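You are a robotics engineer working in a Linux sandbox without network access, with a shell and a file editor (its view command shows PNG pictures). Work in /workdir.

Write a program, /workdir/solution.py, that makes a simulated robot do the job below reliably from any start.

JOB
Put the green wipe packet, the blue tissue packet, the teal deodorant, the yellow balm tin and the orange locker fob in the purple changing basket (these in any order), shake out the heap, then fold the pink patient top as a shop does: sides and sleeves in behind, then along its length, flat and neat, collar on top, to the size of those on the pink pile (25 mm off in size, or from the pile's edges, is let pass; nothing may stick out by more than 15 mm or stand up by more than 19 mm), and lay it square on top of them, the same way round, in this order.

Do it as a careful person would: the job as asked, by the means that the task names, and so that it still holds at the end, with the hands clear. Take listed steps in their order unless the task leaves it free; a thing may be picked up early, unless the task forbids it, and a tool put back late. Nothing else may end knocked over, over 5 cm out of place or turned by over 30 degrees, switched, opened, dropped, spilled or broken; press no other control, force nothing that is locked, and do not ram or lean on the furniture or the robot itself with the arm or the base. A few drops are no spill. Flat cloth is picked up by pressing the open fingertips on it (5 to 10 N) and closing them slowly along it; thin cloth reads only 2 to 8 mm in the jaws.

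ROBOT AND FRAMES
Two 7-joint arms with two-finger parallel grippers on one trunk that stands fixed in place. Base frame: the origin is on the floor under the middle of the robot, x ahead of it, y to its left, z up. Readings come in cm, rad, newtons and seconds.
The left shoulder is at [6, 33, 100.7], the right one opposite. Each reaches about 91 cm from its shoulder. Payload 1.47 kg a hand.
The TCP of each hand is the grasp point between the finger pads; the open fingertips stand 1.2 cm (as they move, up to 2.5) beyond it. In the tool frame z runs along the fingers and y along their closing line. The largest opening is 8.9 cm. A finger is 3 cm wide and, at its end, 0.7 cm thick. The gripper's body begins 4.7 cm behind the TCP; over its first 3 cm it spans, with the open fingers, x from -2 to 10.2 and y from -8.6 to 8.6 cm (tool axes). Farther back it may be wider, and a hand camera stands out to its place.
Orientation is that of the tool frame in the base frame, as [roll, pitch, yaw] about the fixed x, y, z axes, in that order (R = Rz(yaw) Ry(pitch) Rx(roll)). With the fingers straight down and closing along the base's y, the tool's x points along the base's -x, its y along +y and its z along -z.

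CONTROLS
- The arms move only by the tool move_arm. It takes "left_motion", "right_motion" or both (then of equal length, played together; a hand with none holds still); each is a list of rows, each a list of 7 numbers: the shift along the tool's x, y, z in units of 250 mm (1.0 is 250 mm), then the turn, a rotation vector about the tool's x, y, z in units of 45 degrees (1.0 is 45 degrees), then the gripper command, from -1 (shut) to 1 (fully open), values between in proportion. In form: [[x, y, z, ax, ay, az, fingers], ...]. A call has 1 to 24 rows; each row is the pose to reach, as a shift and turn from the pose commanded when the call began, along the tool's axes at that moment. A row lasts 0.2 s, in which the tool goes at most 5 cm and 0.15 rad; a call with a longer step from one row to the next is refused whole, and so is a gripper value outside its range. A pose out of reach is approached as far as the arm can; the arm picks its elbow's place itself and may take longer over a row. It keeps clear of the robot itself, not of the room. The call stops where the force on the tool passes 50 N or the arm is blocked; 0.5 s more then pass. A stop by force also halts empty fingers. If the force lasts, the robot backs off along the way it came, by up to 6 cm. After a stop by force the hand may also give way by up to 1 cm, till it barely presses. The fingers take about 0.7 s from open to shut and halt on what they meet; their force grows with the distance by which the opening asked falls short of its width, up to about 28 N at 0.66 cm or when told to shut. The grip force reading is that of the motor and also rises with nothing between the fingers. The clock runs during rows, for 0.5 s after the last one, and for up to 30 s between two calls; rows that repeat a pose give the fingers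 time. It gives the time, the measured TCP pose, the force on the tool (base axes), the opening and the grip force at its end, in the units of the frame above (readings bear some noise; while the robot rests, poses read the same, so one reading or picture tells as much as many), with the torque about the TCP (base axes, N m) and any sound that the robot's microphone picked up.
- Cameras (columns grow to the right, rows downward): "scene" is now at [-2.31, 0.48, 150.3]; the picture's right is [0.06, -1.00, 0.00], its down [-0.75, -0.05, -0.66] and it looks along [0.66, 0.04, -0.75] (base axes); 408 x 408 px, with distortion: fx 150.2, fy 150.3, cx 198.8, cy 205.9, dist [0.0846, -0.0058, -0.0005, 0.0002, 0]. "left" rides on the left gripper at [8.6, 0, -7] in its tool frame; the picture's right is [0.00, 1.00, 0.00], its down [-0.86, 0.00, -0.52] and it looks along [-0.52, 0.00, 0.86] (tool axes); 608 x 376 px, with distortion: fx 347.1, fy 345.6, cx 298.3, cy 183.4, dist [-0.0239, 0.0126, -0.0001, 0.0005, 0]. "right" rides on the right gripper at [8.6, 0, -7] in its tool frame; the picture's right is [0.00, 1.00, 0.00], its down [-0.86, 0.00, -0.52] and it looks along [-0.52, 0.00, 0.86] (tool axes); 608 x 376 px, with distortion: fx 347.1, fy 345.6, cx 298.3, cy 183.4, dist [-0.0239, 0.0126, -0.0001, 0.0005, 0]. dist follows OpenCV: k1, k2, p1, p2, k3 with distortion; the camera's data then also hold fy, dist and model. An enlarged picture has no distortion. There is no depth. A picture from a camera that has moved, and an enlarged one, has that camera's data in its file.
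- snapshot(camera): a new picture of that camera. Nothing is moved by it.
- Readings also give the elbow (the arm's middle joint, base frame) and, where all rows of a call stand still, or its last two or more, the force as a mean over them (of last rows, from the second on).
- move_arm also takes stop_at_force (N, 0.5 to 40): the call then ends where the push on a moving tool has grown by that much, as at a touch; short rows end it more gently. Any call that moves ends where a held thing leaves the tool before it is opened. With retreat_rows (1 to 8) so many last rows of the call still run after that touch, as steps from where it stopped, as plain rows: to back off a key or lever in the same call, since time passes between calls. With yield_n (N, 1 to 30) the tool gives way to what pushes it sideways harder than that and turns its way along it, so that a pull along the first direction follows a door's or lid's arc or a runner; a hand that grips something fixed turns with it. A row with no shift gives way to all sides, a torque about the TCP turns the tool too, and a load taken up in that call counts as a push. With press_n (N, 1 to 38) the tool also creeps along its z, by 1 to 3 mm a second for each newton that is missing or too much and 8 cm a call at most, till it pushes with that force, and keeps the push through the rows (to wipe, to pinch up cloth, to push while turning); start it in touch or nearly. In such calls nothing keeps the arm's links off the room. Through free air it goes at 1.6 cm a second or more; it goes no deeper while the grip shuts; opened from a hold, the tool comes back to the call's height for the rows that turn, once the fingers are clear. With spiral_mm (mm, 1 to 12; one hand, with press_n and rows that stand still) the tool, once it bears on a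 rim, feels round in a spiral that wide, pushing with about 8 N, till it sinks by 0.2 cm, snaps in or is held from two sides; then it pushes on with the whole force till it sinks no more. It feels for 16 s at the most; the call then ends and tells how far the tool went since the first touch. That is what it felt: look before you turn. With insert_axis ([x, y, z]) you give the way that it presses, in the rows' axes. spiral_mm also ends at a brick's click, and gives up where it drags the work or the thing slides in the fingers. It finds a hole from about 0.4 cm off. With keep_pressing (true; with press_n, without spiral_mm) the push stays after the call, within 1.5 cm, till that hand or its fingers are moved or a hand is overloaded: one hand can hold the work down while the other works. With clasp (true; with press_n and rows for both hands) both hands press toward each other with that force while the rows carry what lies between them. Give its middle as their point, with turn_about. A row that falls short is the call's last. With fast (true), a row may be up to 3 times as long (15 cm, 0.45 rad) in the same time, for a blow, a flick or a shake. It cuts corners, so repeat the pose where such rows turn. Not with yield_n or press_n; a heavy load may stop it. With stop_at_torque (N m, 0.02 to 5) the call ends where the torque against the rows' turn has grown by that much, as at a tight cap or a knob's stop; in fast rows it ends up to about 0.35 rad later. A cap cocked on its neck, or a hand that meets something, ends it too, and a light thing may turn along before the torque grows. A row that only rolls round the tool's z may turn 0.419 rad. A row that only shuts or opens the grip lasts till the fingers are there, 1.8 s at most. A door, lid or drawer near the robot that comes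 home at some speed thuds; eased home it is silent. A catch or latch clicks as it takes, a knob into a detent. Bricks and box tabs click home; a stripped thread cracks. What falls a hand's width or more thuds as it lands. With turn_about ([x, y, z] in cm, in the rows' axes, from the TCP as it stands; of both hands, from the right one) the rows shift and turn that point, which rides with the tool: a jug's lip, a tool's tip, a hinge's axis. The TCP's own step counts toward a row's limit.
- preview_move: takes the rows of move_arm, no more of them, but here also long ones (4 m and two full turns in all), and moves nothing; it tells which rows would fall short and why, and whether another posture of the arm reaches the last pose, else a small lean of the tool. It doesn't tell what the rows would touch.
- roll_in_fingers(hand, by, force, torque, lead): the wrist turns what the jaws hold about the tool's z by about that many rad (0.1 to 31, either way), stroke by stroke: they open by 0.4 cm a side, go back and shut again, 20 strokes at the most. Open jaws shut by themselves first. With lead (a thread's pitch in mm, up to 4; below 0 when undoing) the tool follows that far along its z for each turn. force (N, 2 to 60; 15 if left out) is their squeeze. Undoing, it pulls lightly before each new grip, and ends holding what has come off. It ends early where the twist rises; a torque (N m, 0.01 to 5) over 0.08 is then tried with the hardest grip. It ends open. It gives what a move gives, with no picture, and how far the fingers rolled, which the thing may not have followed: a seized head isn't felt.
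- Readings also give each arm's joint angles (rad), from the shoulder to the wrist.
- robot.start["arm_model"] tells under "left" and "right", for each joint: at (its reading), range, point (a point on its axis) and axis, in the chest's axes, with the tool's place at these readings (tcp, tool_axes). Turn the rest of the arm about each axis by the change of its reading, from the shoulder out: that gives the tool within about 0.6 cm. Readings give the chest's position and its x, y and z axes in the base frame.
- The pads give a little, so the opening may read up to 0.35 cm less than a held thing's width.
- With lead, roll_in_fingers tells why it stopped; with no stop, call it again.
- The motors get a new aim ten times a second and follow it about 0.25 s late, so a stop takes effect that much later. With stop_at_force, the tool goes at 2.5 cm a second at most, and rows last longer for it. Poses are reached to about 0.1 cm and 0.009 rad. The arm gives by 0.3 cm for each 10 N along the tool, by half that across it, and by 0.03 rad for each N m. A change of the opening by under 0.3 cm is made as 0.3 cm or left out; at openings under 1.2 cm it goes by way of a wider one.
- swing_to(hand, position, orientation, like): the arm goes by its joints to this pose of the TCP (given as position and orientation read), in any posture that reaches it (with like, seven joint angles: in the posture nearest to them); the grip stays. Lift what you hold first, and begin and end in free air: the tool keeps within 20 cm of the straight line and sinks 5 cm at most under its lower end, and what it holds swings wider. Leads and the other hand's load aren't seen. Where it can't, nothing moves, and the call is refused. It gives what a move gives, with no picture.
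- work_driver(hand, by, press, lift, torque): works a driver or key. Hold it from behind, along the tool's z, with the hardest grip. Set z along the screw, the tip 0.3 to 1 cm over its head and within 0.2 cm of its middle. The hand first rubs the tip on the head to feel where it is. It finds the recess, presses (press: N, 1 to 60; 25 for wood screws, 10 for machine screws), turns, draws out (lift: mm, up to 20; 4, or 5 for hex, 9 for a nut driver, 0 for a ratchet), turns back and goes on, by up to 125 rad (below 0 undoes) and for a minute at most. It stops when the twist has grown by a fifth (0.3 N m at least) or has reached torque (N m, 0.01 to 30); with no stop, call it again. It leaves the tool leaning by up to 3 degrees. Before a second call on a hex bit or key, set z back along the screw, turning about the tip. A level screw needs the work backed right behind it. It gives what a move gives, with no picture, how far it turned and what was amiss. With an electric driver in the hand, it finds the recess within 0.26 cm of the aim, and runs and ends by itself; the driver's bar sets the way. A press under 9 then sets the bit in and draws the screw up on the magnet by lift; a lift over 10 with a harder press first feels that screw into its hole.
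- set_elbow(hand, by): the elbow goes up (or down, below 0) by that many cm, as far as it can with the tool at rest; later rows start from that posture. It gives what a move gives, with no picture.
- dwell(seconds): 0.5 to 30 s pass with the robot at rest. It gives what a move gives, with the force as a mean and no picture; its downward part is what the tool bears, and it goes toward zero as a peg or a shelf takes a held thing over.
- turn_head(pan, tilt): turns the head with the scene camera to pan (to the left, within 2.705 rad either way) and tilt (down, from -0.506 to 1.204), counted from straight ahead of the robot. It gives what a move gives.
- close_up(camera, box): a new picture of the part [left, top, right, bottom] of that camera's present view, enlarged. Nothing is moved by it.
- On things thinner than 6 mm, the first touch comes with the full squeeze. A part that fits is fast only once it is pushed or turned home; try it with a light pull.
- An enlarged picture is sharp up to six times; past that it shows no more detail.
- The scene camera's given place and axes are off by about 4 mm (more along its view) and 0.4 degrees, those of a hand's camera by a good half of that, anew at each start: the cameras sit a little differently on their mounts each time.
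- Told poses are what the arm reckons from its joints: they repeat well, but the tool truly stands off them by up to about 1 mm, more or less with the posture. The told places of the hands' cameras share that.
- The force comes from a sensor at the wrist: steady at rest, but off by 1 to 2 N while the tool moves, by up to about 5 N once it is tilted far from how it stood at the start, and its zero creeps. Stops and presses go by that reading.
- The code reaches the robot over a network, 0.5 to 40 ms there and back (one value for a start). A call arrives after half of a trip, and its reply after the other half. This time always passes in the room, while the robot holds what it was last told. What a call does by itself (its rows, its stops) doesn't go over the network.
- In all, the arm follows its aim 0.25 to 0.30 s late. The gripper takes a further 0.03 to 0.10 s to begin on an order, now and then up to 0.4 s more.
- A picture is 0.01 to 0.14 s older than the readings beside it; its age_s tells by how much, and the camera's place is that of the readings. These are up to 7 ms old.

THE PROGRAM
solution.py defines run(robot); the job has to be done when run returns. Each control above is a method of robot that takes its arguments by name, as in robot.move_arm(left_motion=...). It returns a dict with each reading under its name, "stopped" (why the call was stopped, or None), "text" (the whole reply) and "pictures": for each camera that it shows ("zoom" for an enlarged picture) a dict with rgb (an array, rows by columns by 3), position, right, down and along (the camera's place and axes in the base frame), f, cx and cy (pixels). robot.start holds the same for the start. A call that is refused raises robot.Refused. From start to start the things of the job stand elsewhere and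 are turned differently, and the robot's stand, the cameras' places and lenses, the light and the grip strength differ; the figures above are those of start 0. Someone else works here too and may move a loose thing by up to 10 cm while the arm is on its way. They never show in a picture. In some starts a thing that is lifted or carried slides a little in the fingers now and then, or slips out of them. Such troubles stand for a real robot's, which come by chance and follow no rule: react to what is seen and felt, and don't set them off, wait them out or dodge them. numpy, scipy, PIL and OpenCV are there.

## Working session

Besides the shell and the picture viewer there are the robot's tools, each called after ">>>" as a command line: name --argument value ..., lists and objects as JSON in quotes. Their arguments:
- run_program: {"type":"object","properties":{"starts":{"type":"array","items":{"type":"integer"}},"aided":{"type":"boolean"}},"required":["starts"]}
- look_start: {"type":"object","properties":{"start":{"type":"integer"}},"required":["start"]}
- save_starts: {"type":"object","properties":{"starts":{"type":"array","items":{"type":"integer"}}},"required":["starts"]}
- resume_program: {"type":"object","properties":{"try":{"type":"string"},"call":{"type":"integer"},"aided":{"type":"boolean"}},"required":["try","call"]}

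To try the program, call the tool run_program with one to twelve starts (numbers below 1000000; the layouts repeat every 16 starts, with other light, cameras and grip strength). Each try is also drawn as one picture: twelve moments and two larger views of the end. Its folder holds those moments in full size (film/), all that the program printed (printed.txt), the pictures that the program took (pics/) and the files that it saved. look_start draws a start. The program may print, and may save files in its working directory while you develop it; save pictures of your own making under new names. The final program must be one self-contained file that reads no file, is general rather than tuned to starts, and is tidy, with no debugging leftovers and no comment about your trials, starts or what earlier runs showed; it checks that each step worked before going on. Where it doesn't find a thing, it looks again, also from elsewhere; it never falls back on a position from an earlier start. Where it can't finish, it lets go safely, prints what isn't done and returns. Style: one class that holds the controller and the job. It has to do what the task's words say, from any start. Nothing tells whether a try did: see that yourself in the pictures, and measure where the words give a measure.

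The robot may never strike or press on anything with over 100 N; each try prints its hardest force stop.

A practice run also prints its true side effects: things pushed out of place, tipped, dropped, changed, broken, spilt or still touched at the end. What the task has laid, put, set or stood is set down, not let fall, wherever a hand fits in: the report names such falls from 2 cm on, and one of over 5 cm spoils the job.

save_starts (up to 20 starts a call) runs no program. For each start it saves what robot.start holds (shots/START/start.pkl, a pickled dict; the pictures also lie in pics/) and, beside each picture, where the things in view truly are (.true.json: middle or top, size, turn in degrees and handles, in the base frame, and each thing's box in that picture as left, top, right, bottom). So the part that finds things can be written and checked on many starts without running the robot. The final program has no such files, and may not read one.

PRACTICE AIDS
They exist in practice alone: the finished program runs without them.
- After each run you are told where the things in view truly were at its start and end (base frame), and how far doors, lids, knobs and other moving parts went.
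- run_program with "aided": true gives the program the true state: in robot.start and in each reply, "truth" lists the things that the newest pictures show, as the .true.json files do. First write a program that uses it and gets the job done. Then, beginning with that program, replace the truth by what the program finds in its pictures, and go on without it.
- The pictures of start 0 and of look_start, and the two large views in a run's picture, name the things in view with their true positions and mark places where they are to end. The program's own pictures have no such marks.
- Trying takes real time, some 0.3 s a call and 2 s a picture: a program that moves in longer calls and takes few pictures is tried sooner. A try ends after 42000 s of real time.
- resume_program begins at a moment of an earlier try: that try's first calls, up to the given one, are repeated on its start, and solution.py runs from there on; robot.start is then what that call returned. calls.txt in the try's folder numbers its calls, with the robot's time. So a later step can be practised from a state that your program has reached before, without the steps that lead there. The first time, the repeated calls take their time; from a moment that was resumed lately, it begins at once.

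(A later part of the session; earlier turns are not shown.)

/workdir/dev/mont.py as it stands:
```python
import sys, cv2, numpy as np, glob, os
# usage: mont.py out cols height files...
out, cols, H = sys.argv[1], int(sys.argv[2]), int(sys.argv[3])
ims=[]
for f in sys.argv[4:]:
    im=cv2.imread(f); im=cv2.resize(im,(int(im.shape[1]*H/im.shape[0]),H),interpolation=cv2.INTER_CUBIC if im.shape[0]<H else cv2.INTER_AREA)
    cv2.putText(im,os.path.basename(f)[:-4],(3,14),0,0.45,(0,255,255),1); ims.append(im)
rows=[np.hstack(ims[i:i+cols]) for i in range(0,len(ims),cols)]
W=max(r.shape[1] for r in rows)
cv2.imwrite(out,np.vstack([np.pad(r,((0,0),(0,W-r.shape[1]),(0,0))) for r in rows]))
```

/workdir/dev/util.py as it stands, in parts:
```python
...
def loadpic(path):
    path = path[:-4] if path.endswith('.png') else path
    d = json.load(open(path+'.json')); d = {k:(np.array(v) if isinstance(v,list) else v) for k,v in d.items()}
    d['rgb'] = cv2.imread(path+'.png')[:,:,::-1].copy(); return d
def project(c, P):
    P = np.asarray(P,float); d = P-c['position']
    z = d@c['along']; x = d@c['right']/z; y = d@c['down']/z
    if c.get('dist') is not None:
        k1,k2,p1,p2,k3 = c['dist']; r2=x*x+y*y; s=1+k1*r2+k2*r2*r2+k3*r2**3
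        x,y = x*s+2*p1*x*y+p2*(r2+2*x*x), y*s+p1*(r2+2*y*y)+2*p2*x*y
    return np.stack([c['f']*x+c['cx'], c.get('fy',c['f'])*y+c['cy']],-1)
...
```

>>> run_program --starts '[0,16,32,48]' --aided true

```text
start 0: the program ran to its end; ended at 37 s after 20 calls; force stops 0; side effects: patient top is still touched; picture: runs/009_start0/film.png
truly, at the start (base frame, cm): green wipe packet middle [56.7, 31.9, 75.4], turned -4.0 degrees; cubicle basket top [66.6, 53.0, 74.4], turned -111.0 degrees; blue tissue packet middle [56.2, 24.5, 75.5], turned -4.0 degrees; teal deodorant middle [55.7, 17.5, 77.5], turned -94.0 degrees; yellow balm tin middle [55.3, 11.1, 75.5], turned -94.0 degrees; orange locker fob middle [54.8, 4.7, 75.2], turned -94.0 degrees; pink patient top middle [80.2, 14.3, 78.4], its own corners (two of the hem, then the upper outer ends) [[70.8, 13.4, 74.4], [81.2, 16.1, 74.2], [72.1, 1.7, 75.2], [73.3, 20.2, 74.1]], the middle of its top edge [91.1, 11.1, 74.5], 12% lying open; toiletries tray middle [55.8, 18.5, 74.4], turned -94.0 degrees
truly, at the end (base frame, cm): green wipe packet middle [56.7, 31.9, 75.4], turned -4.0 degrees; blue tissue packet middle [56.2, 24.5, 75.5], turned -4.0 degrees; teal deodorant middle [55.7, 17.5, 77.5], turned -94.0 degrees; yellow balm tin middle [55.3, 11.1, 75.5], turned -94.0 degrees; orange locker fob middle [54.8, 4.7, 75.2], turned -94.0 degrees; pink patient top middle [79.4, 11.8, 77.3], its own corners (two of the hem, then the upper outer ends) [[86.0, 32.4, 74.4], [92.9, -13.5, 75.2], [64.2, -18.9, 81.1], [67.4, 44.9, 79.8]], the middle of its top edge [63.1, 12.4, 75.0], 50% lying open; purple changing basket middle [66.6, 53.0, 76.5], turned -111.0 degrees;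 folded pink top middle [74.2, -31.4, 77.3], turned -91.0 degrees; folded pink top middle [74.8, -32.0, 75.4], turned -94.0 degrees; linen tray middle [75.0, -31.9, 74.4], turned -93.0 degrees; toiletries tray middle [55.8, 18.5, 74.4], turned -94.0 degrees
.5, 21.5, 80.4], [66.9, 10.4, 102.1], [62.1, 12.2, 148.8], [65.7, 8.7, 89.7]], 'lies_open': 0.07, 'neck': [58.7, 17.2, 123.9]}
t 26.9 real 24.1  l [53.52 13.63 95.97] e 0.04 0.003 F [-0.2, 0.1, -0.2] o 8.88 j [-2.24 -0.19  2.6   2.74 -0.07 -0.99  0.12] 
   TRUTH {'centre': [65.6, 14.4, 115.8], 'top_z': 153.4, 'own_corners': [[63.6, 21.0, 80.3], [66.0, 9.2, 102.2], [62.1, 12.2, 148.8], [65.2, 8.1, 89.8]], 'lies_open': 0.07, 'neck': [58.9, 17.6, 124.0]}
t 28.5 real 20.8  l [65.64  7.94 91.23] e 0.10 0.003 F [-0.2, 0.0, 0.1] o 8.88 j [-2.31 -0.65  2.62  2.23 -0.12 -0.9   0.37] 
   TRUTH {'centre': [66.9, 14.3, 115.8], 'top_z': 153.4, 'own_corners': [[64.6, 19.8, 80.2], [67.5, 8.2, 102.4], [62.1, 12.2, 148.8], [68.4, 8.3, 89.9]], 'lies_open': 0.07, 'neck': [59.3, 16.5, 123.7]}
t 29.9 real 18.4  l [65.63  7.95 91.25] e 0.12 0.004 F [-0.1, 0.0, 0.1] o 0.24 j [-2.31 -0.65  2.62  2.23 -0.12 -0.9   0.37] 
t 33.2 real 44.3  l [ 65.88  42.17 140.01] e 0.21 0.005 F [-0.2, -0.6, -0.9] o 0.24 j [-2.21  0.29  2.16  1.87 -0.21 -0.14 -0.03] r [ 66.08 -15.96 140.07] e 0.11 0.004 F [0.1, 1.3, -0.1] o 0.48 j [-0.65 -0.11  1.01  1.7   1.02 -0.11 -0.93] 
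   TRUTH {'centre': [67.9, 12.0, 122.8], 'top_z': 143.1, 'own_corners': [[67.6, 29.7, 88.6], [59.8, 1.9, 95.3], [66.0, -15.8, 138.9], [69.1, 42.1, 139.7]], 'lies_open': 0.14, 'neck': [64.1, 11.9, 130.2]}
t 34.1 real 8.6  l [ 65.92  43.48 140.02] e 0.08 0.002 F [0.2, -1.4, -0.6] o 0.24 j [-2.13  0.32  2.08  1.86 -0.21 -0.13 -0.06] r [ 66.03 -17.47 140.12] e 0.13 0.004 F [-0.3, 1.5, -0.5] o 0.48 j [-0.55 -0.11  0.89  1.68  1.17 -0.08 -1.07] 
t 34.9 real 9.2  l [ 65.97  44.89 139.96] e 0.12 0.002 F [0.0, -2.0, -1.1] o 0.24 j [-2.07  0.35  2.02  1.85 -0.22 -0.11 -0.09] r [ 66.03 -18.84 140.13] e 0.21 0.008 F [0.2, 2.4, -0.6] o 0.52 j [-0.5  -0.12  0.81  1.67  1.28 -0.04 -1.19] 
   TRUTH {'centre': [69.0, 11.6, 125.0], 'top_z': 143.4, 'own_corners': [[67.7, 32.0, 89.0], [67.8, -15.1, 95.1], [66.0, -18.7, 139.0], [69.2, 44.9, 139.7]], 'lies_open': 0.13, 'neck': [64.3, 12.2, 134.3]}
t 37.4 real 28.3  l [64.96 44.96 81.96] e 0.07 0.003 F [0.0, -1.8, -0.4] o 0.24 j [-0.7   0.62  0.42  2.31 -0.2  -0.61 -0.24] r [ 64.96 -18.94  82.  ] e 0.07 0.006 F [0.2, 2.2, -0.3] o 0.52 j [-0.28  0.68  0.62  2.29  0.33 -0.69 -0.57] 
   TRUTH {'centre': [79.4, 11.8, 77.3], 'top_z': 83.7, 'own_corners': [[86.0, 32.4, 74.4], [92.9, -13.5, 75.2], [64.2, -19.0, 81.1], [67.4, 44.9, 79.8]], 'lies_open': 0.5, 'neck': [63.2, 12.4, 75.0]}
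end 1798798055.0406175

start 16: the program ran to its end; ended at 37 s after 18 calls; force stops 0; side effects: patient top is still touched; picture: runs/009_start16/film.png
truly, at the start (base frame, cm): green wipe packet middle [56.7, 31.9, 75.4], turned -4.0 degrees; cubicle basket top [66.6, 53.0, 74.4], turned -111.0 degrees; blue tissue packet middle [56.2, 24.5, 75.5], turned -4.0 degrees; teal deodorant middle [55.7, 17.5, 77.5], turned -94.0 degrees; yellow balm tin middle [55.3, 11.1, 75.5], turned -94.0 degrees; orange locker fob middle [54.8, 4.7, 75.2], turned -94.0 degrees; pink patient top middle [80.2, 14.3, 78.4], its own corners (two of the hem, then the upper outer ends) [[70.8, 13.4, 74.4], [81.2, 16.1, 74.2], [72.1, 1.7, 75.2], [73.3, 20.2, 74.1]], the middle of its top edge [91.1, 11.1, 74.5], 12% lying open; toiletries tray middle [55.8, 18.5, 74.4], turned -94.0 degrees; purple changing basket middle [66.6, 53.0, 76.5], turned -111.0 degrees; folded pink top middle [74.2, -31.4, 77.3], turned -91.0 degrees
truly, at the end (base frame, cm): green wipe packet middle [56.7, 31.9, 75.4], turned -4.0 degrees; blue tissue packet middle [56.2, 24.5, 75.5], turned -4.0 degrees; teal deodorant middle [55.7, 17.5, 77.5], turned -94.0 degrees; yellow balm tin middle [55.3, 11.1, 75.5], turned -94.0 degrees; orange locker fob middle [54.8, 4.7, 75.2], turned -94.0 degrees; pink patient top middle [76.6, 25.1, 77.9], its own corners (two of the hem, then the upper outer ends) [[64.9, -2.8, 79.7], [65.2, 28.9, 81.9], [96.1, 23.6, 74.1], [79.8, 27.3, 75.1]], the middle of its top edge [88.2, 33.4, 74.2], 23% lying open; toiletries tray middle [55.8, 18.5, 74.4], turned -94.0 degrees; purple changing basket middle [66.6, 53.0, 76.5], turned -111.0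 degrees; folded pink top middle [74.2, -31.4, 77.3], turned -91.0 degrees; folded pink top middle [74.8, -32.0, 75.4], turned -94.0 degrees; linen tray middle [75.0, -31.9, 74.4], turned -93.0 degrees
  0.77  0.33 -0.45] 
t 22.1 real 32.5  r [ 66.18   8.04 114.41] e 0.62 0.014 F [0.7, 0.9, -0.9] o 0.76 j [-1.8  -0.41  2.33  1.66  0.66  0.19 -0.36] 
t 25.5 real 39.4  r [ 61.89  12.05 149.84] e 0.20 0.005 F [3.2, 1.2, -1.4] o 0.76 j [-2.11 -0.44  2.7   0.98  0.76  0.02 -0.57] l [ 50.06  40.02 110.02] e 0.07 0.005 F [3.4, 1.7, -1.1] o 8.89 j [-2.36  1.11  1.98  2.68 -1.02  0.11  0.01] 
   TRUTH {'centre': [67.5, 15.3, 125.9], 'top_z': 155.1, 'own_corners': [[63.7, 13.7, 148.5], [64.1, 14.4, 133.3], [75.9, 12.1, 96.5], [67.1, 11.2, 110.3]], 'lies_open': 0.07, 'neck': [65.7, 21.7, 101.9]}
t 28.4 real 36.7  l [ 51.78  18.43 139.46] e 0.25 0.005 F [3.3, 1.2, -0.7] o 8.89 j [-2.2   0.61  2.73  1.94 -0.66  0.6   0.44] 
   TRUTH {'centre': [67.2, 15.2, 125.9], 'top_z': 155.1, 'own_corners': [[63.7, 13.7, 148.6], [64.0, 14.4, 133.3], [75.3, 12.3, 96.4], [66.9, 11.0, 110.4]], 'lies_open': 0.07, 'neck': [64.9, 21.3, 102.0]}
t 30.6 real 24.1  l [ 64.65  14.24 134.52] e 0.23 0.005 F [3.4, 1.6, -0.8] o 8.89 j [-2.    0.2   2.38  1.76 -0.41  0.31  0.29] 
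   TRUTH {'centre': [67.7, 14.7, 125.8], 'top_z': 155.1, 'own_corners': [[63.6, 13.7, 148.5], [64.7, 14.2, 133.2], [75.3, 12.2, 96.4], [67.0, 10.1, 110.3]], 'lies_open': 0.06, 'neck': [66.9, 20.0, 101.8]}
t 33.2 real 32.6  l [ 64.65  14.29 134.5 ] e 0.24 0.007 F [3.2, 1.8, -0.3] o 0.76 j [-2.    0.2   2.38  1.77 -0.41  0.31  0.3 ] 
t 34.7 real 24.0  l [ 66.12  28.15 139.56] e 1.91 0.029 F [4.9, -13.4, -2.6] o 0.87 j [-2.63  0.16  2.63  1.72 -1.36 -0.02  1.26] r [ 65.45  -2.42 139.83] e 1.68 0.042 F [1.3, 16.1, -0.4] o 0.61 j [-1.4  -0.35  1.74  1.59  0.64 -0.09 -0.3 ] 
   TRUTH {'centre': [69.5, 24.8, 125.5], 'top_z': 143.6, 'own_corners': [[67.4, -1.6, 137.7], [66.7, 28.1, 138.6], [70.0, 24.7, 93.8], [68.3, 27.7, 116.0]], 'lies_open': 0.12, 'neck': [70.1, 33.4, 107.7]}
   TRUTH {'centre': [69.4, 24.7, 125.5], 'top_z': 143.6, 'own_corners': [[67.4, -1.7, 137.7], [66.7, 28.2, 138.6], [70.5, 24.5, 93.8], [68.2, 27.3, 116.1]], 'lies_open': 0.12, 'neck': [70.0, 33.5, 107.7]}
t 37.2 real 36.6  l [65.39 29.03 82.32] e 1.09 0.021 F [3.1, -16.0, -1.0] o 0.87 j [-2.48 -0.68  2.44  2.33 -0.32 -0.72  0.64] r [64.72 -3.21 82.61] e 1.04 0.024 F [0.5, 17.5, 0.6] o 0.65 j [-2.26 -0.7   2.78  2.1   0.22 -0.51  0.21] 
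   TRUTH {'centre': [76.6, 25.1, 77.9], 'top_z': 86.2, 'own_corners': [[65.0, -2.8, 79.7], [65.3, 28.9, 82.0], [96.1, 23.6, 74.1], [79.8, 27.3, 75.1]], 'lies_open': 0.23, 'neck': [88.2, 33.4, 74.2]}
end 1798798073.6158993

start 32: the program ran to its end; ended at 41 s after 22 calls; force stops 0; side effects: patient top is still touched; picture: runs/009_start32/film.png
truly, at the start (base frame, cm): green wipe packet middle [56.7, 31.9, 75.4], turned -4.0 degrees; cubicle basket top [66.6, 53.0, 74.4], turned -111.0 degrees; blue tissue packet middle [56.2, 24.5, 75.5], turned -4.0 degrees; teal deodorant middle [55.7, 17.5, 77.5], turned -94.0 degrees; yellow balm tin middle [55.3, 11.1, 75.5], turned -94.0 degrees; orange locker fob middle [54.8, 4.7, 75.2], turned -94.0 degrees; pink patient top middle [80.2, 14.3, 78.4], its own corners (two of the hem, then the upper outer ends) [[70.8, 13.4, 74.4], [81.2, 16.1, 74.2], [72.1, 1.7, 75.2], [73.3, 20.2, 74.1]], the middle of its top edge [91.1, 11.1, 74.5], 12% lying open; toiletries tray middle [55.8, 18.5, 74.4], turned -94.0 degrees; folded pink top middle [74.2, -31.4, 77.3], turned -91.0 degrees
truly, at the end (base frame, cm): green wipe packet middle [56.7, 31.9, 75.4], turned -4.0 degrees; blue tissue packet middle [56.2, 24.5, 75.5], turned -4.0 degrees; teal deodorant middle [55.7, 17.5, 77.5], turned -94.0 degrees; yellow balm tin middle [55.3, 11.1, 75.5], turned -94.0 degrees; orange locker fob middle [54.8, 4.7, 75.2], turned -94.0 degrees; pink patient top middle [76.5, 13.2, 77.5], its own corners (two of the hem, then the upper outer ends) [[75.2, 48.9, 74.2], [74.8, 30.3, 74.2], [64.0, -21.9, 81.2], [92.4, 20.7, 74.1]], the middle of its top edge [89.2, -10.5, 74.3], 47% lying open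; purple changing basket middle [66.6, 53.0, 76.5], turned -111.0 degrees; folded pink top middle [74.2, -31.4, 77.3], turned -91.0 degrees; folded pink top middle [74.8, -32.0, 75.4], turned -94.0 degrees; linen tray middle [75.0, -31.9, 74.4], turned -93.0 degrees; toiletries tray middle [55.8, 18.5, 74.4], turned -94.0 degrees; sponge middle [94.0, 82.0, 82.0]
[67.31  8.36 90.31] e 0.15 0.004 F [0.1, 0.1, 0.2] o 8.88 j [-2.34 -0.7   2.62  2.16 -0.13 -0.89  0.39] 
   TRUTH {'centre': [66.9, 13.9, 115.2], 'top_z': 153.2, 'own_corners': [[68.3, 16.9, 79.4], [67.7, 7.8, 101.9], [61.7, 12.1, 148.5], [70.3, 7.6, 89.3]], 'lies_open': 0.06, 'neck': [59.3, 15.2, 123.2]}
t 31.8 real 25.2  l [67.3   8.38 90.17] e 0.23 0.005 F [0.0, 0.3, 0.3] o 0.24 j [-2.34 -0.7   2.62  2.16 -0.13 -0.89  0.39] 
t 34.9 real 35.4  l [ 66.1   41.83 139.99] e 0.20 0.009 F [0.3, -0.9, -0.7] o 0.24 j [-2.18  0.29  2.12  1.86 -0.28 -0.13  0.03] r [ 66.04 -15.9  140.16] e 0.19 0.007 F [0.4, 1.0, -0.6] o 0.52 j [-0.69 -0.12  1.04  1.69  1.03 -0.1  -0.93] 
   TRUTH {'centre': [69.2, 14.7, 123.8], 'top_z': 143.2, 'own_corners': [[69.3, 36.2, 126.4], [66.2, 32.7, 118.7], [65.6, -15.8, 138.8], [69.1, 20.1, 88.9]], 'lies_open': 0.11, 'neck': [66.7, -8.9, 112.2]}
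t 35.6 real 7.4  l [ 66.02  43.31 140.02] e 0.19 0.009 F [0.1, -0.7, -0.1] o 0.24 j [-2.12  0.32  2.06  1.85 -0.29 -0.12 -0.  ] r [ 66.04 -17.4  140.08] e 0.13 0.007 F [0.0, 0.9, -0.3] o 0.52 j [-0.59 -0.12  0.93  1.68  1.17 -0.07 -1.07] 
t 36.4 real 7.3  l [ 66.09  44.78 140.02] e 0.24 0.009 F [0.2, -1.4, -0.8] o 0.24 j [-2.05  0.35  2.    1.84 -0.29 -0.11 -0.04] r [ 66.01 -18.84 140.08] e 0.18 0.007 F [0.6, 1.5, 0.2] o 0.52 j [-0.54 -0.13  0.84  1.68  1.28 -0.03 -1.19] 
t 37.1 real 6.9  l [ 66.06  46.21 139.96] e 0.30 0.011 F [0.2, -1.9, -0.4] o 0.24 j [-2.01  0.38  1.95  1.83 -0.3  -0.1  -0.07] r [ 65.99 -20.28 140.09] e 0.24 0.009 F [0.1, 2.0, -0.2] o 0.52 j [-0.52 -0.14  0.79  1.68  1.35  0.01 -1.26] 
t 37.8 real 6.7  l [ 66.14  47.58 140.01] e 0.44 0.014 F [0.5, -4.2, -0.3] o 0.24 j [-1.96  0.42  1.91  1.8  -0.31 -0.08 -0.09] r [ 66.04 -21.65 140.06] e 0.36 0.014 F [0.4, 4.7, -0.6] o 0.56 j [-0.52 -0.16  0.74  1.68  1.41  0.05 -1.31] 
   TRUTH {'centre': [68.1, 13.1, 126.7], 'top_z': 143.6, 'own_corners': [[64.5, 49.2, 126.8], [64.7, 29.4, 123.5], [65.6, -21.5, 138.7], [69.0, 18.6, 92.0]], 'lies_open': 0.13, 'neck': [68.5, -11.9, 112.8]}
t 41.3 real 33.2  l [65.08 47.58 81.97] e 0.43 0.009 F [0.1, -3.6, -0.3] o 0.24 j [-0.82  0.66  0.49  2.28 -0.26 -0.57 -0.27] r [ 65.16 -21.88  82.03] e 0.20 0.010 F [0.4, 4.1, 0.2] o 0.56 j [-0.73  1.09  1.2   2.23  0.63 -0.87 -1.32] 
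   TRUTH {'centre': [76.5, 13.2, 77.5], 'top_z': 85.0, 'own_corners': [[75.2, 48.9, 74.2], [74.8, 30.3, 74.2], [64.0, -21.9, 81.2], [92.4, 20.7, 74.1]], 'lies_open': 0.47, 'neck': [89.2, -10.5, 74.3]}
end 1798798086.7477179

start 48: the program ran to its end; ended at 41 s after 18 calls; force stops 0; side effects: patient top is still touched; picture: runs/009_start48/film.png
truly, at the start (base frame, cm): green wipe packet middle [56.7, 31.9, 75.4], turned -4.0 degrees; cubicle basket top [66.6, 53.0, 74.4], turned -111.0 degrees; blue tissue packet middle [56.2, 24.5, 75.5], turned -4.0 degrees; teal deodorant middle [55.7, 17.5, 77.5], turned -94.0 degrees; yellow balm tin middle [55.3, 11.1, 75.5], turned -94.0 degrees; orange locker fob middle [54.8, 4.7, 75.2], turned -94.0 degrees; pink patient top middle [80.2, 14.3, 78.4], its own corners (two of the hem, then the upper outer ends) [[70.8, 13.4, 74.4], [81.2, 16.1, 74.2], [72.1, 1.7, 75.2], [73.3, 20.2, 74.1]], the middle of its top edge [91.1, 11.1, 74.5], 12% lying open; purple changing basket middle [66.6, 53.0, 76.5], turned -111.0 degrees; toiletries tray middle [55.8, 18.5, 74.4], turned -94.0 degrees
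truly, at the end (base frame, cm): blue tissue packet middle [56.2, 24.5, 75.5], turned -4.0 degrees; teal deodorant middle [55.7, 17.5, 77.5], turned -94.0 degrees; yellow balm tin middle [55.3, 11.1, 75.5], turned -94.0 degrees; orange locker fob middle [54.8, 4.7, 75.2], turned -94.0 degrees; pink patient top middle [77.2, 26.8, 77.6], its own corners (two of the hem, then the upper outer ends) [[65.5, -3.3, 79.9], [64.9, 29.5, 82.0], [97.0, 33.8, 74.1], [84.1, 28.4, 77.6]], the middle of its top edge [88.3, 28.5, 75.5], 20% lying open; toiletries tray middle [55.8, 18.5, 74.4], turned -94.0 degrees; purple changing basket middle [66.6, 53.0, 76.5], turned -111.0 degrees; folded pink top middle [74.2, -31.4, 77.3], turned -91.0 degrees; folded pink top middle [74.8, -32.0, 75.4], turned -94.0 degrees; linen tray middle [75.0, -31.9, 74.4], turned -93.0 degrees
13  0.77  0.34 -0.44] 
t 20.7 real 31.4  r [ 65.92   7.99 114.34] e 0.66 0.010 F [-0.2, 0.1, -0.6] o 0.81 j [-1.8  -0.4   2.33  1.67  0.65  0.17 -0.37] 
t 24.0 real 40.0  r [ 61.88  11.99 149.95] e 0.13 0.005 F [0.4, -0.4, -0.9] o 0.81 j [-2.09 -0.45  2.65  0.97  0.8   0.02 -0.59] l [ 50.1   40.04 109.95] e 0.12 0.006 F [-0.2, -0.1, -0.3] o 8.88 j [-2.36  1.11  1.98  2.68 -1.    0.12 -0.01] 
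   TRUTH {'centre': [66.8, 15.1, 125.5], 'top_z': 155.5, 'own_corners': [[63.5, 13.5, 148.7], [59.2, 14.9, 134.8], [74.8, 10.2, 97.1], [67.7, 12.2, 108.1]], 'lies_open': 0.07, 'neck': [65.5, 22.0, 100.8]}
t 27.1 real 38.4  l [ 46.92  19.3  141.04] e 0.24 0.005 F [-0.4, 0.0, -0.1] o 8.88 j [-2.23  0.73  2.82  1.98 -0.62  0.7   0.41] 
   TRUTH {'centre': [66.3, 15.0, 125.4], 'top_z': 155.4, 'own_corners': [[63.5, 13.5, 148.7], [58.9, 14.7, 134.9], [74.2, 10.4, 97.0], [67.3, 12.1, 108.1]], 'lies_open': 0.07, 'neck': [64.2, 21.6, 100.7]}
t 28.5 real 15.6  l [ 59.56  14.71 136.21] e 0.27 0.005 F [0.2, 0.3, -0.1] o 8.88 j [-2.11  0.36  2.56  1.85 -0.54  0.4   0.37] 
   TRUTH {'centre': [66.4, 15.0, 125.4], 'top_z': 155.4, 'own_corners': [[63.5, 13.5, 148.7], [58.9, 14.7, 134.9], [74.3, 10.4, 97.0], [67.5, 12.1, 108.1]], 'lies_open': 0.07, 'neck': [64.4, 21.5, 100.7]}
t 34.9 real 76.4  l [ 59.49  14.61 136.2 ] e 0.16 0.005 F [-0.1, 0.3, 0.3] o 0.76 j [-2.11  0.36  2.56  1.85 -0.55  0.4   0.38] 
t 37.0 real 25.4  l [ 66.19  29.29 139.76] e 0.77 0.020 F [-0.2, -7.2, -1.2] o 0.51 j [-2.65  0.15  2.62  1.73 -1.3  -0.05  1.22] r [ 65.78  -3.44 139.99] e 0.60 0.016 F [0.3, 7.0, 0.0] o 0.49 j [-1.4  -0.38  1.71  1.58  0.69 -0.07 -0.32] 
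   TRUTH {'centre': [69.0, 24.7, 123.1], 'top_z': 143.6, 'own_corners': [[67.6, -2.7, 138.4], [66.1, 29.2, 139.5], [71.7, 27.1, 91.3], [70.4, 28.4, 113.9]], 'lies_open': 0.11, 'neck': [66.4, 26.5, 105.6]}
   TRUTH {'centre': [68.9, 24.7, 123.0], 'top_z': 143.5, 'own_corners': [[67.6, -2.7, 138.4], [66.2, 29.1, 139.5], [71.4, 27.0, 91.3], [70.4, 28.4, 113.8]], 'lies_open': 0.11, 'neck': [66.0, 26.8, 105.4]}
t 40.8 real 42.3  l [65.12 29.66 82.14] e 0.39 0.012 F [0.0, -9.4, 0.2] o 0.51 j [-2.28 -0.87  2.13  2.3  -0.53 -0.81  1.01] r [64.96 -3.6  82.34] e 0.53 0.015 F [0.2, 9.4, 0.0] o 0.49 j [-2.24 -0.72  2.73  2.1   0.17 -0.5   0.26] 
   TRUTH {'centre': [77.2, 26.9, 77.6], 'top_z': 85.1, 'own_corners': [[65.5, -3.3, 79.9], [64.9, 29.5, 82.0], [97.0, 33.8, 74.1], [84.1, 28.4, 77.6]], 'lies_open': 0.2, 'neck': [88.3, 28.5, 75.5]}
end 1798798115.600013
```

```bash
cd /workdir; for R in $(ls -d runs/*/ | tail -4); do echo $R; grep -E "^(variant|end)" $R/printed.txt; done
```

```text
runs/009_start0/
variant 0 1798797755.4382336
end 1798798055.0406175
runs/009_start16/
variant 1 1798797755.5921566
end 1798798073.6158993
runs/009_start32/
variant 2 1798797753.887051
end 1798798086.7477179
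runs/009_start48/
variant 3 1798797755.5420492
end 1798798115.600013
```

```bash
cd /workdir; python3 dev/mont.py pics/m.png 6 330 $(for s in 0 16 32 48; do ls runs/009_start$s/pics/*.png | grep -v 000_; done); for s in 0 16; do grep -v TRUTH runs/009_start$s/printed.txt | head -8 | cut -c1-250; done
```

```text
variant 0 1798797755.4382336
swing 4.8 [50.03, 45.0, 105.01] [-2.374, 0.747, 2.234, 2.368, -0.698, 0.824, 0.222] None 
swing 9.7 [49.95, -19.95, 104.99] [-1.988, 0.585, 2.419, 2.377, -0.719, 0.803, 0.646] None 
t 12.0 real 1.8  r [73.57  2.41 90.07] e 0.13 0.004 F [0.2, 0.2, 0.4] o 8.88 j [-2.27 -0.92  2.5   1.18  0.68  0.8  -0.33] 
t 14.0 real 10.4  r [73.59  2.44 77.1 ] e 0.15 0.003 F [-0.2, 0.3, -0.2] o 8.88 j [-2.33 -1.09  2.63  1.2   0.75  0.56 -0.39] 
t 18.9 real 50.9  r [73.89  2.37 76.98] e 0.41 0.012 F [0.7, -1.8, 7.1] o 0.52 j [-2.33 -1.1   2.63  1.2   0.76  0.55 -0.4 ] 
t 21.3 real 32.1  r [ 66.     8.25 114.19] e 0.85 0.011 F [-0.4, 0.6, -1.0] o 0.48 j [-1.81 -0.41  2.34  1.67  0.64  0.17 -0.36] 
t 24.7 real 39.6  r [ 62.08  11.94 150.03] e 0.10 0.005 F [-0.2, 0.1, -1.2] o 0.52 j [-2.09 -0.45  2.64  0.95  0.79  0.04 -0.57] l [ 49.92  40.05 110.  ] e 0.09 0.003 F [-0.2, 0.1, -0.2] o 8.88 j [-2.37  1.12  1.98  2.69 -1.01  0.11 -0.  ] 
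variant 1 1798797755.5921566
swing 4.8 [49.94, 45.0, 104.99] [-2.37, 0.759, 2.229, 2.372, -0.703, 0.824, 0.222] None 
swing 10.1 [49.95, -19.99, 104.97] [-1.995, 0.583, 2.423, 2.377, -0.71, 0.801, 0.642] None 
t 12.6 real 1.9  r [71.09 12.94 89.96] e 0.12 0.005 F [-0.3, 0.1, 0.0] o 8.89 j [-2.21 -0.93  2.65  1.18  0.65  0.54 -0.35] 
t 13.9 real 8.0  r [71.07 12.97 76.96] e 0.09 0.005 F [-0.3, -0.1, 0.1] o 8.89 j [-2.26 -1.15  2.75  1.15  0.76  0.34 -0.45] 
t 19.7 real 68.5  r [71.28 12.93 77.25] e 0.38 0.012 F [1.0, -0.9, 7.0] o 0.8 j [-2.26 -1.15  2.75  1.15  0.77  0.33 -0.45] 
t 22.1 real 32.5  r [ 66.18   8.04 114.41] e 0.62 0.014 F [0.7, 0.9, -0.9] o 0.76 j [-1.8  -0.41  2.33  1.66  0.66  0.19 -0.36] 
t 25.5 real 39.4  r [ 61.89  12.05 149.84] e 0.20 0.005 F [3.2, 1.2, -1.4] o 0.76 j [-2.11 -0.44  2.7   0.98  0.76  0.02 -0.57] l [ 50.06  40.02 110.02] e 0.07 0.005 F [3.4, 1.7, -1.1] o 8.89 j [-2.36  1.11  1.98  2.68 -1.02  0.11  0.01] 
```

View /workdir/pics/m.png

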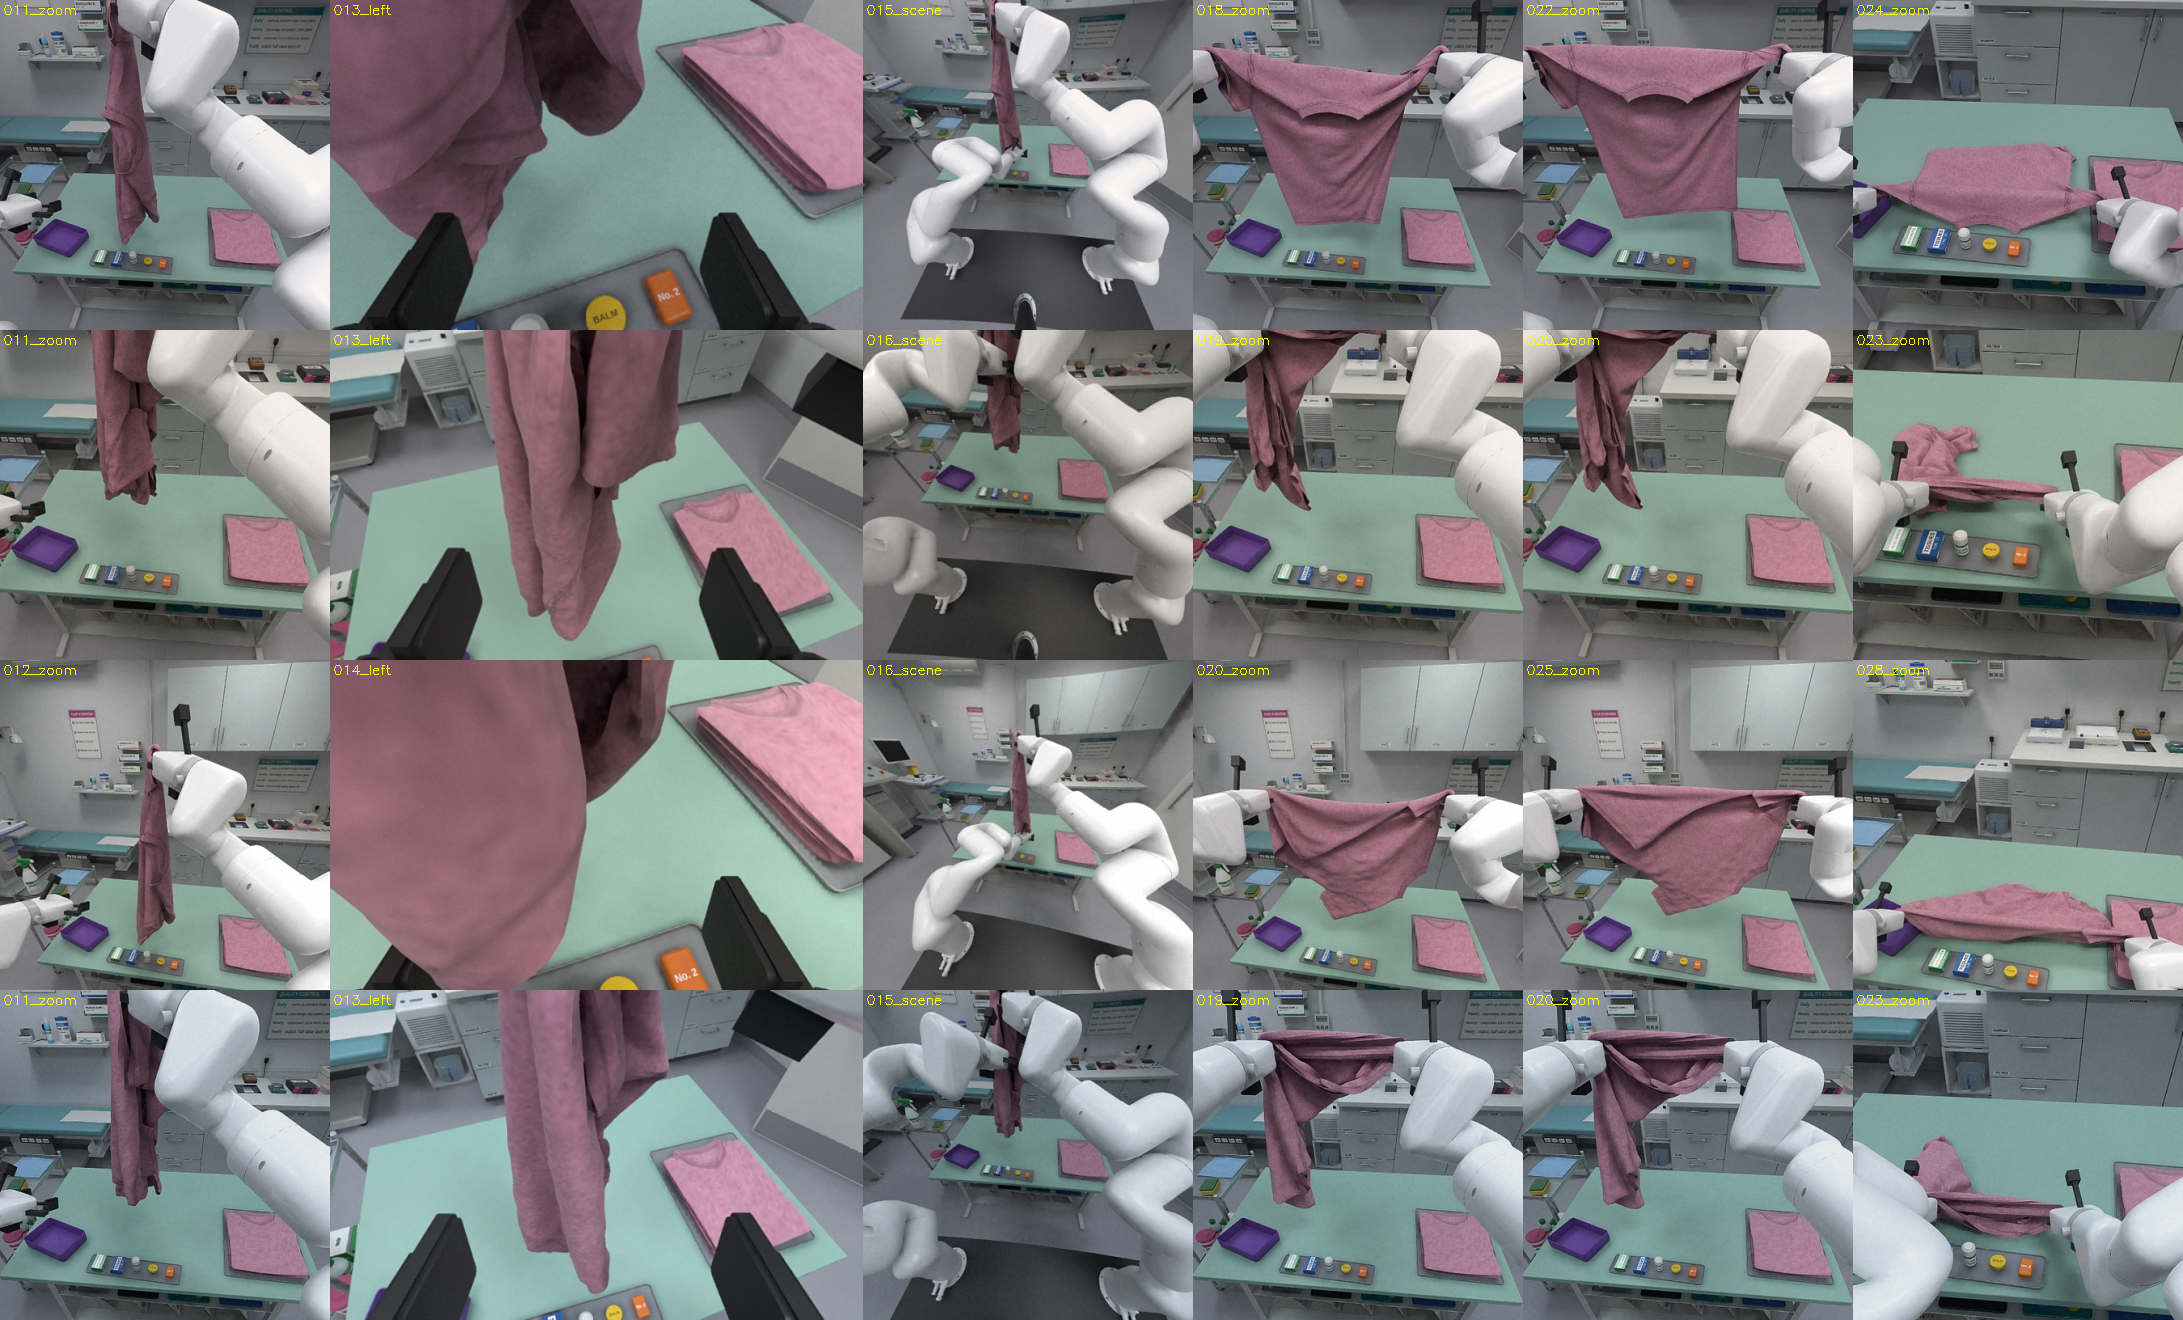

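```bash
cd /workdir; python3 dev/mont.py pics/m.png 2 816 runs/009_start0/pics/022_zoom.png runs/009_start0/pics/024_zoom.png; python3 -c "
import sys; sys.path.insert(0,'dev')
from util import *
c=loadpic('runs/009_start0/pics/022_zoom')
print(c['f'],c['cx'],c['cy'])
# frontal plane x=67
s=10; ys=55-np.arange(850)/s; zs=150-np.arange(700)/s
Z,Y=np.meshgrid(zs,ys,indexing='ij'); uv=project(c,np.stack([Y*0+67,Y,Z],-1)).astype(np.float32)
im=cv2.remap(np.ascontiguousarray(c['rgb'][:,:,::-1]),uv[...,0],uv[...,1],cv2.INTER_CUBIC)
for y in range(-20,55,10):
  for z in range(90,150,10): cv2.drawMarker(im,(int((55-y)*s),int((150-z)*s)),(0,255,255),cv2.MARKER_CROSS,6)
m=cv2.imread('pics/m.png'); cv2.imwrite('pics/m.png',np.hstack([np.pad(im,((0,116),(0,0),(0,0))),m[:,816:]]))
"
```

```text
269.4 202.1 307.5
```

View /workdir/pics/m.png

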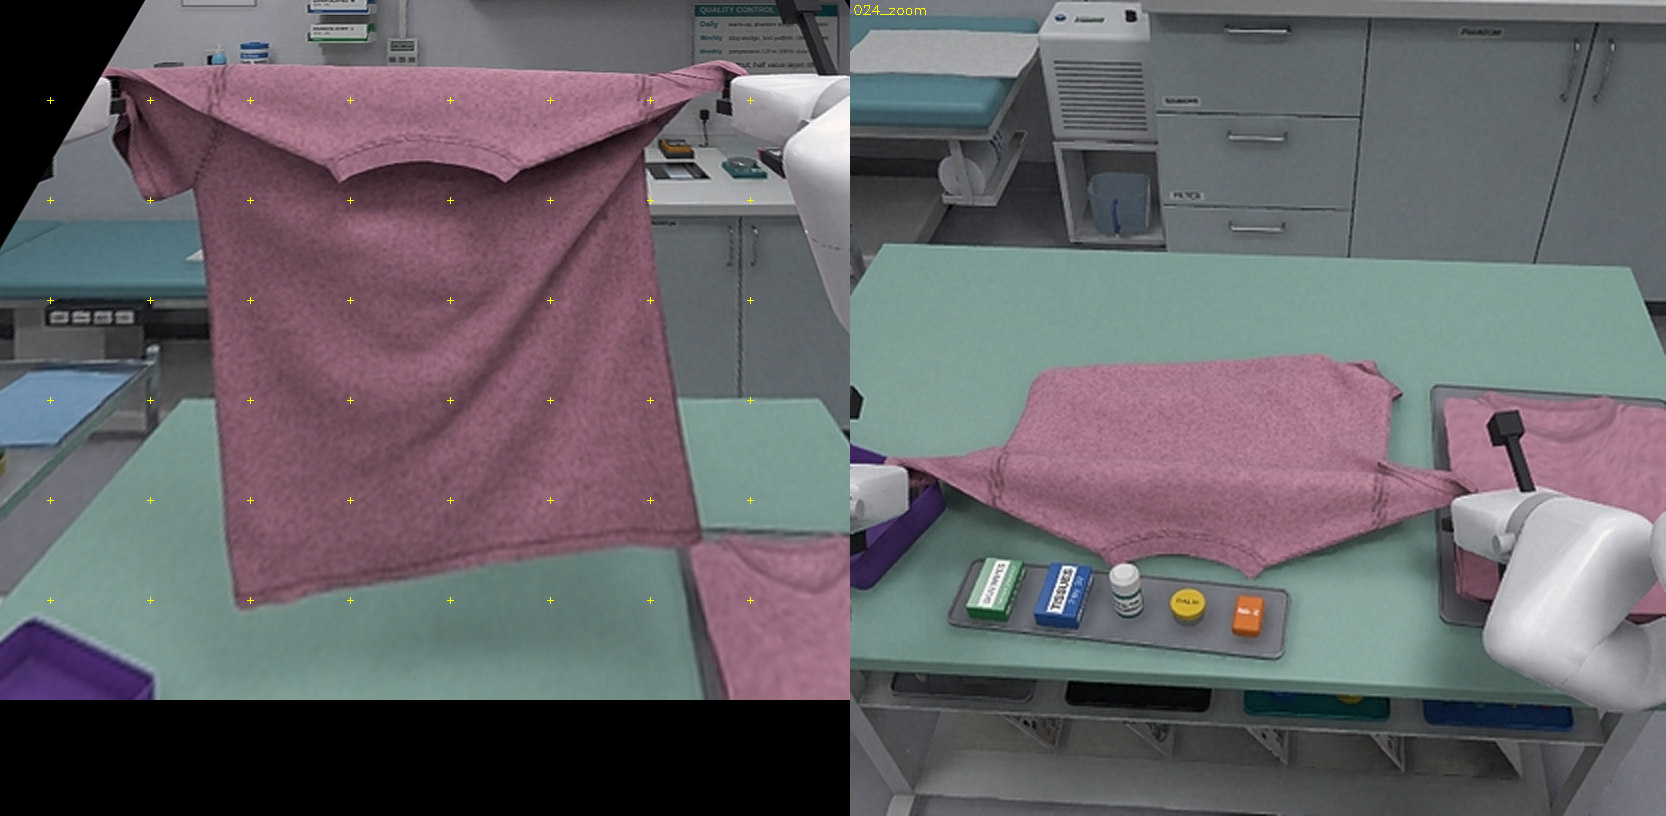

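```bash
cd /workdir; cat runs/009_start0/calls.txt | tail -8; cat > dev/chain.py <<'EOF'
import numpy as np
def hand_traj(start, path, dt, tail=1.2, tau=0.06):
    # batch: path (B,n,2) -> (T,B,2); linear between rows, two first-order lags
    P=np.concatenate([start[:,None],path],1); n=path.shape[1]; T=int((n*0.2+tail)/dt)
    t=np.arange(T)*dt/0.2; i=np.minimum(t.astype(int),n-1); f=np.clip(t-i,0,1)[:,None,None]
    U=P[:,i].transpose(1,0,2)*(1-f)+P[:,i+1].transpose(1,0,2)*f
    a=U[0].copy(); b=a.copy(); out=np.empty_like(U)
    for k in range(T):
        a+=(U[k]-a)*dt/tau; b+=(a-b)*dt/tau; out[k]=b
    return out
def sim(start, path, L=50, N=17, drag=0.022, lin=0.0, mu=0.5, ground=74.0, bend=0.0, dt=0.002, frames=False, mass=None):
    start=np.asarray(start,float); path=np.asarray(path,float); B=len(path)
    H=hand_traj(start,path,dt); l=L/N
    X=start[:,None]+np.stack([np.zeros(N+1),-np.arange(N+1)*l],-1)[None]; V=np.zeros_like(X)
    w=np.ones(N+1) if mass is None else 1/np.interp(np.arange(N+1)/N,*mass); w[0]=0; F=[]
    drag=np.reshape(drag,(-1,1,1)); lin=np.reshape(lin,(-1,1,1))
    for k in range(len(H)):
        t=np.gradient(X,axis=1); t/=np.linalg.norm(t,axis=2,keepdims=True)+1e-9; nrm=t[...,::-1]*[-1,1]
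        vn=(V*nrm).sum(2,keepdims=True)
        V-=nrm*vn*np.minimum(drag*np.abs(vn)*dt,1)+V*lin*dt; V[...,1]-=981*dt
        if bend:
            c=(X[:,2:]-2*X[:,1:-1]+X[:,:-2])*bend*981/l**4*dt
            V[:,2:]-=c; V[:,:-2]-=c; V[:,1:-1]+=2*c
        Y=X+V*dt; Y[:,0]=H[k]
        for _ in range(4):
            for o in (0,1):
                a=Y[:,o:-1:2]; b=Y[:,o+1::2]; d=b-a; n=np.linalg.norm(d,axis=2,keepdims=True)+1e-9
                wa=w[o:-1:2][None,:,None]; wb=w[o+1::2][None,:,None]; c=d*(1-l/n)/(wa+wb); a+=c*wa; b-=c*wb
        g=ground(Y[...,0]) if callable(ground) else ground
        pen=np.maximum(g-Y[...,1],0); pen[:,0]=0; Y[...,1]+=pen
        dx=Y[...,0]-X[...,0]; Y[...,0]-=np.sign(dx)*np.minimum(np.abs(dx),mu*pen)
        V=(Y-X)/dt; X=Y
        if frames and k%int(0.1/dt)==0: F.append(X.copy())
    return (X,np.array(F)) if frames else X
if __name__=='__main__':
    np.set_printoptions(precision=0,suppress=True,linewidth=200)
    path=[(74, 139), (84, 133), (86, 122), (85, 108), (80, 95), (72, 86), (65, 82)]
    dr=[0,0.011,0.022,0.044,0.09,0,0,0]; li=[0,0,0,0,0,0.5,1,2]
    X=sim([(66,140)]*8,[path]*8,L=48,drag=dr,lin=li,bend=8)
    for d,l,x in zip(dr,li,X): print(d,l,x[:,0].max().round(1),x[-1,0].round(1))
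EOF
time python3 dev/chain.py
```

```text
13 29.9 s move_arm
14 33.2 s move_arm
15 33.3 s close_up
16 34.1 s move_arm
17 34.9 s move_arm
18 34.9 s close_up
19 37.4 s move_arm
20 37.4 s close_up
0 0 102.2 96.6
0.011 0 95.4 87.0
0.022 0 95.1 86.6
0.044 0 93.1 81.8
0.09 0 89.5 75.4
0 0.5 100.4 92.0
0 1 95.9 87.4
0 2 93.0 81.8
real	0m0.476s
user	0m0.486s
sys	0m0.030s
```

```bash
cd /workdir; cat > dev/optfling.py <<'EOF'
import sys; sys.path.insert(0,'dev')
from chain import *
np.set_printoptions(precision=0,suppress=True,linewidth=200)
L=float(sys.argv[1]); xe=float(sys.argv[2]); n=int(sys.argv[3]); xmin=float(sys.argv[4])
start=np.array([xmin+8,74+L+10]); end=np.array([xe,82.])
def xmax(z): return np.interp(z,[80,100,120,140,150,160],[88,88,87,80,74,66])
def fix(P):
    P=P.copy(); prev=np.tile(start,(len(P),1))
    for i in range(n):
        P[:,i,1]=np.clip(P[:,i,1],82,155); P[:,i,0]=np.clip(P[:,i,0],xmin,xmax(P[:,i,1]))
        d=P[:,i]-prev; m=np.linalg.norm(d,axis=1,keepdims=True); P[:,i]=prev+d*np.minimum(1,14.5/(m+1e-9)); prev=P[:,i]
    return P
mu=np.array([[xmin,start[1]]]*2+[[xmin+14,start[1]],[xmin+28,start[1]],[84,start[1]-5],[84,start[1]-10]]+[list(np.array([84,start[1]-10])+(end-[84,start[1]-10])*k/(n-6)) for k in range(1,n-5)],float)
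sd=np.ones_like(mu)*7; rng=np.random.default_rng(0)
for it in range(22):
    B=150; P=fix(mu+sd*rng.standard_normal((B,n,2))); P[0]=fix(mu[None])[0]
    sc=0
    X=sim(np.tile(start,(2*B,1)),np.concatenate([P,P]),L=L,N=14,drag=[0.015]*B+[0.03]*B,bend=8,dt=0.003)
    tip=X[:,-1,0].reshape(2,B); sc=tip.mean(0)-1.5*np.linalg.norm(P[:,-1]-end,axis=1)-0.02*np.abs(np.diff(P,2,axis=1)).sum((1,2))
    o=np.argsort(-sc)[:18]; mu=P[o].mean(0); sd=0.6*sd+0.4*(P[o].std(0)+0.3)
    if it%5==0 or it==21: print(it,sc[o[0]].round(1),tip[:,o[0]])
print(start,fix(mu[None])[0].round().astype(int).tolist())
EOF
time python3 dev/optfling.py 48 66 12 50 & python3 dev/optfling.py 48 66 10 60; wait
```

```text
0 97.3 [98. 98.]
5 100.4 [107. 107.]
10 103.0 [111. 107.]
15 104.3 [108. 106.]
20 105.7 [111. 107.]
21 106.1 [112. 107.]
[ 68. 132.] [[62, 122], [60, 128], [60, 131], [72, 126], [84, 119], [83, 130], [85, 118], [85, 104], [77, 92], [67, 82]]
0 95.4 [102.  97.]
5 99.8 [105. 100.]
10 102.9 [109. 104.]
15 106.4 [111. 107.]
20 106.9 [111. 108.]
21 106.9 [111. 108.]
[ 58. 132.] [[65, 128], [53, 128], [51, 130], [59, 134], [70, 127], [83, 121], [83, 132], [86, 119], [87, 105], [81, 94], [74, 89], [66, 82]]
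real	0m39.256s
user	0m39.061s
sys	0m0.091s
```

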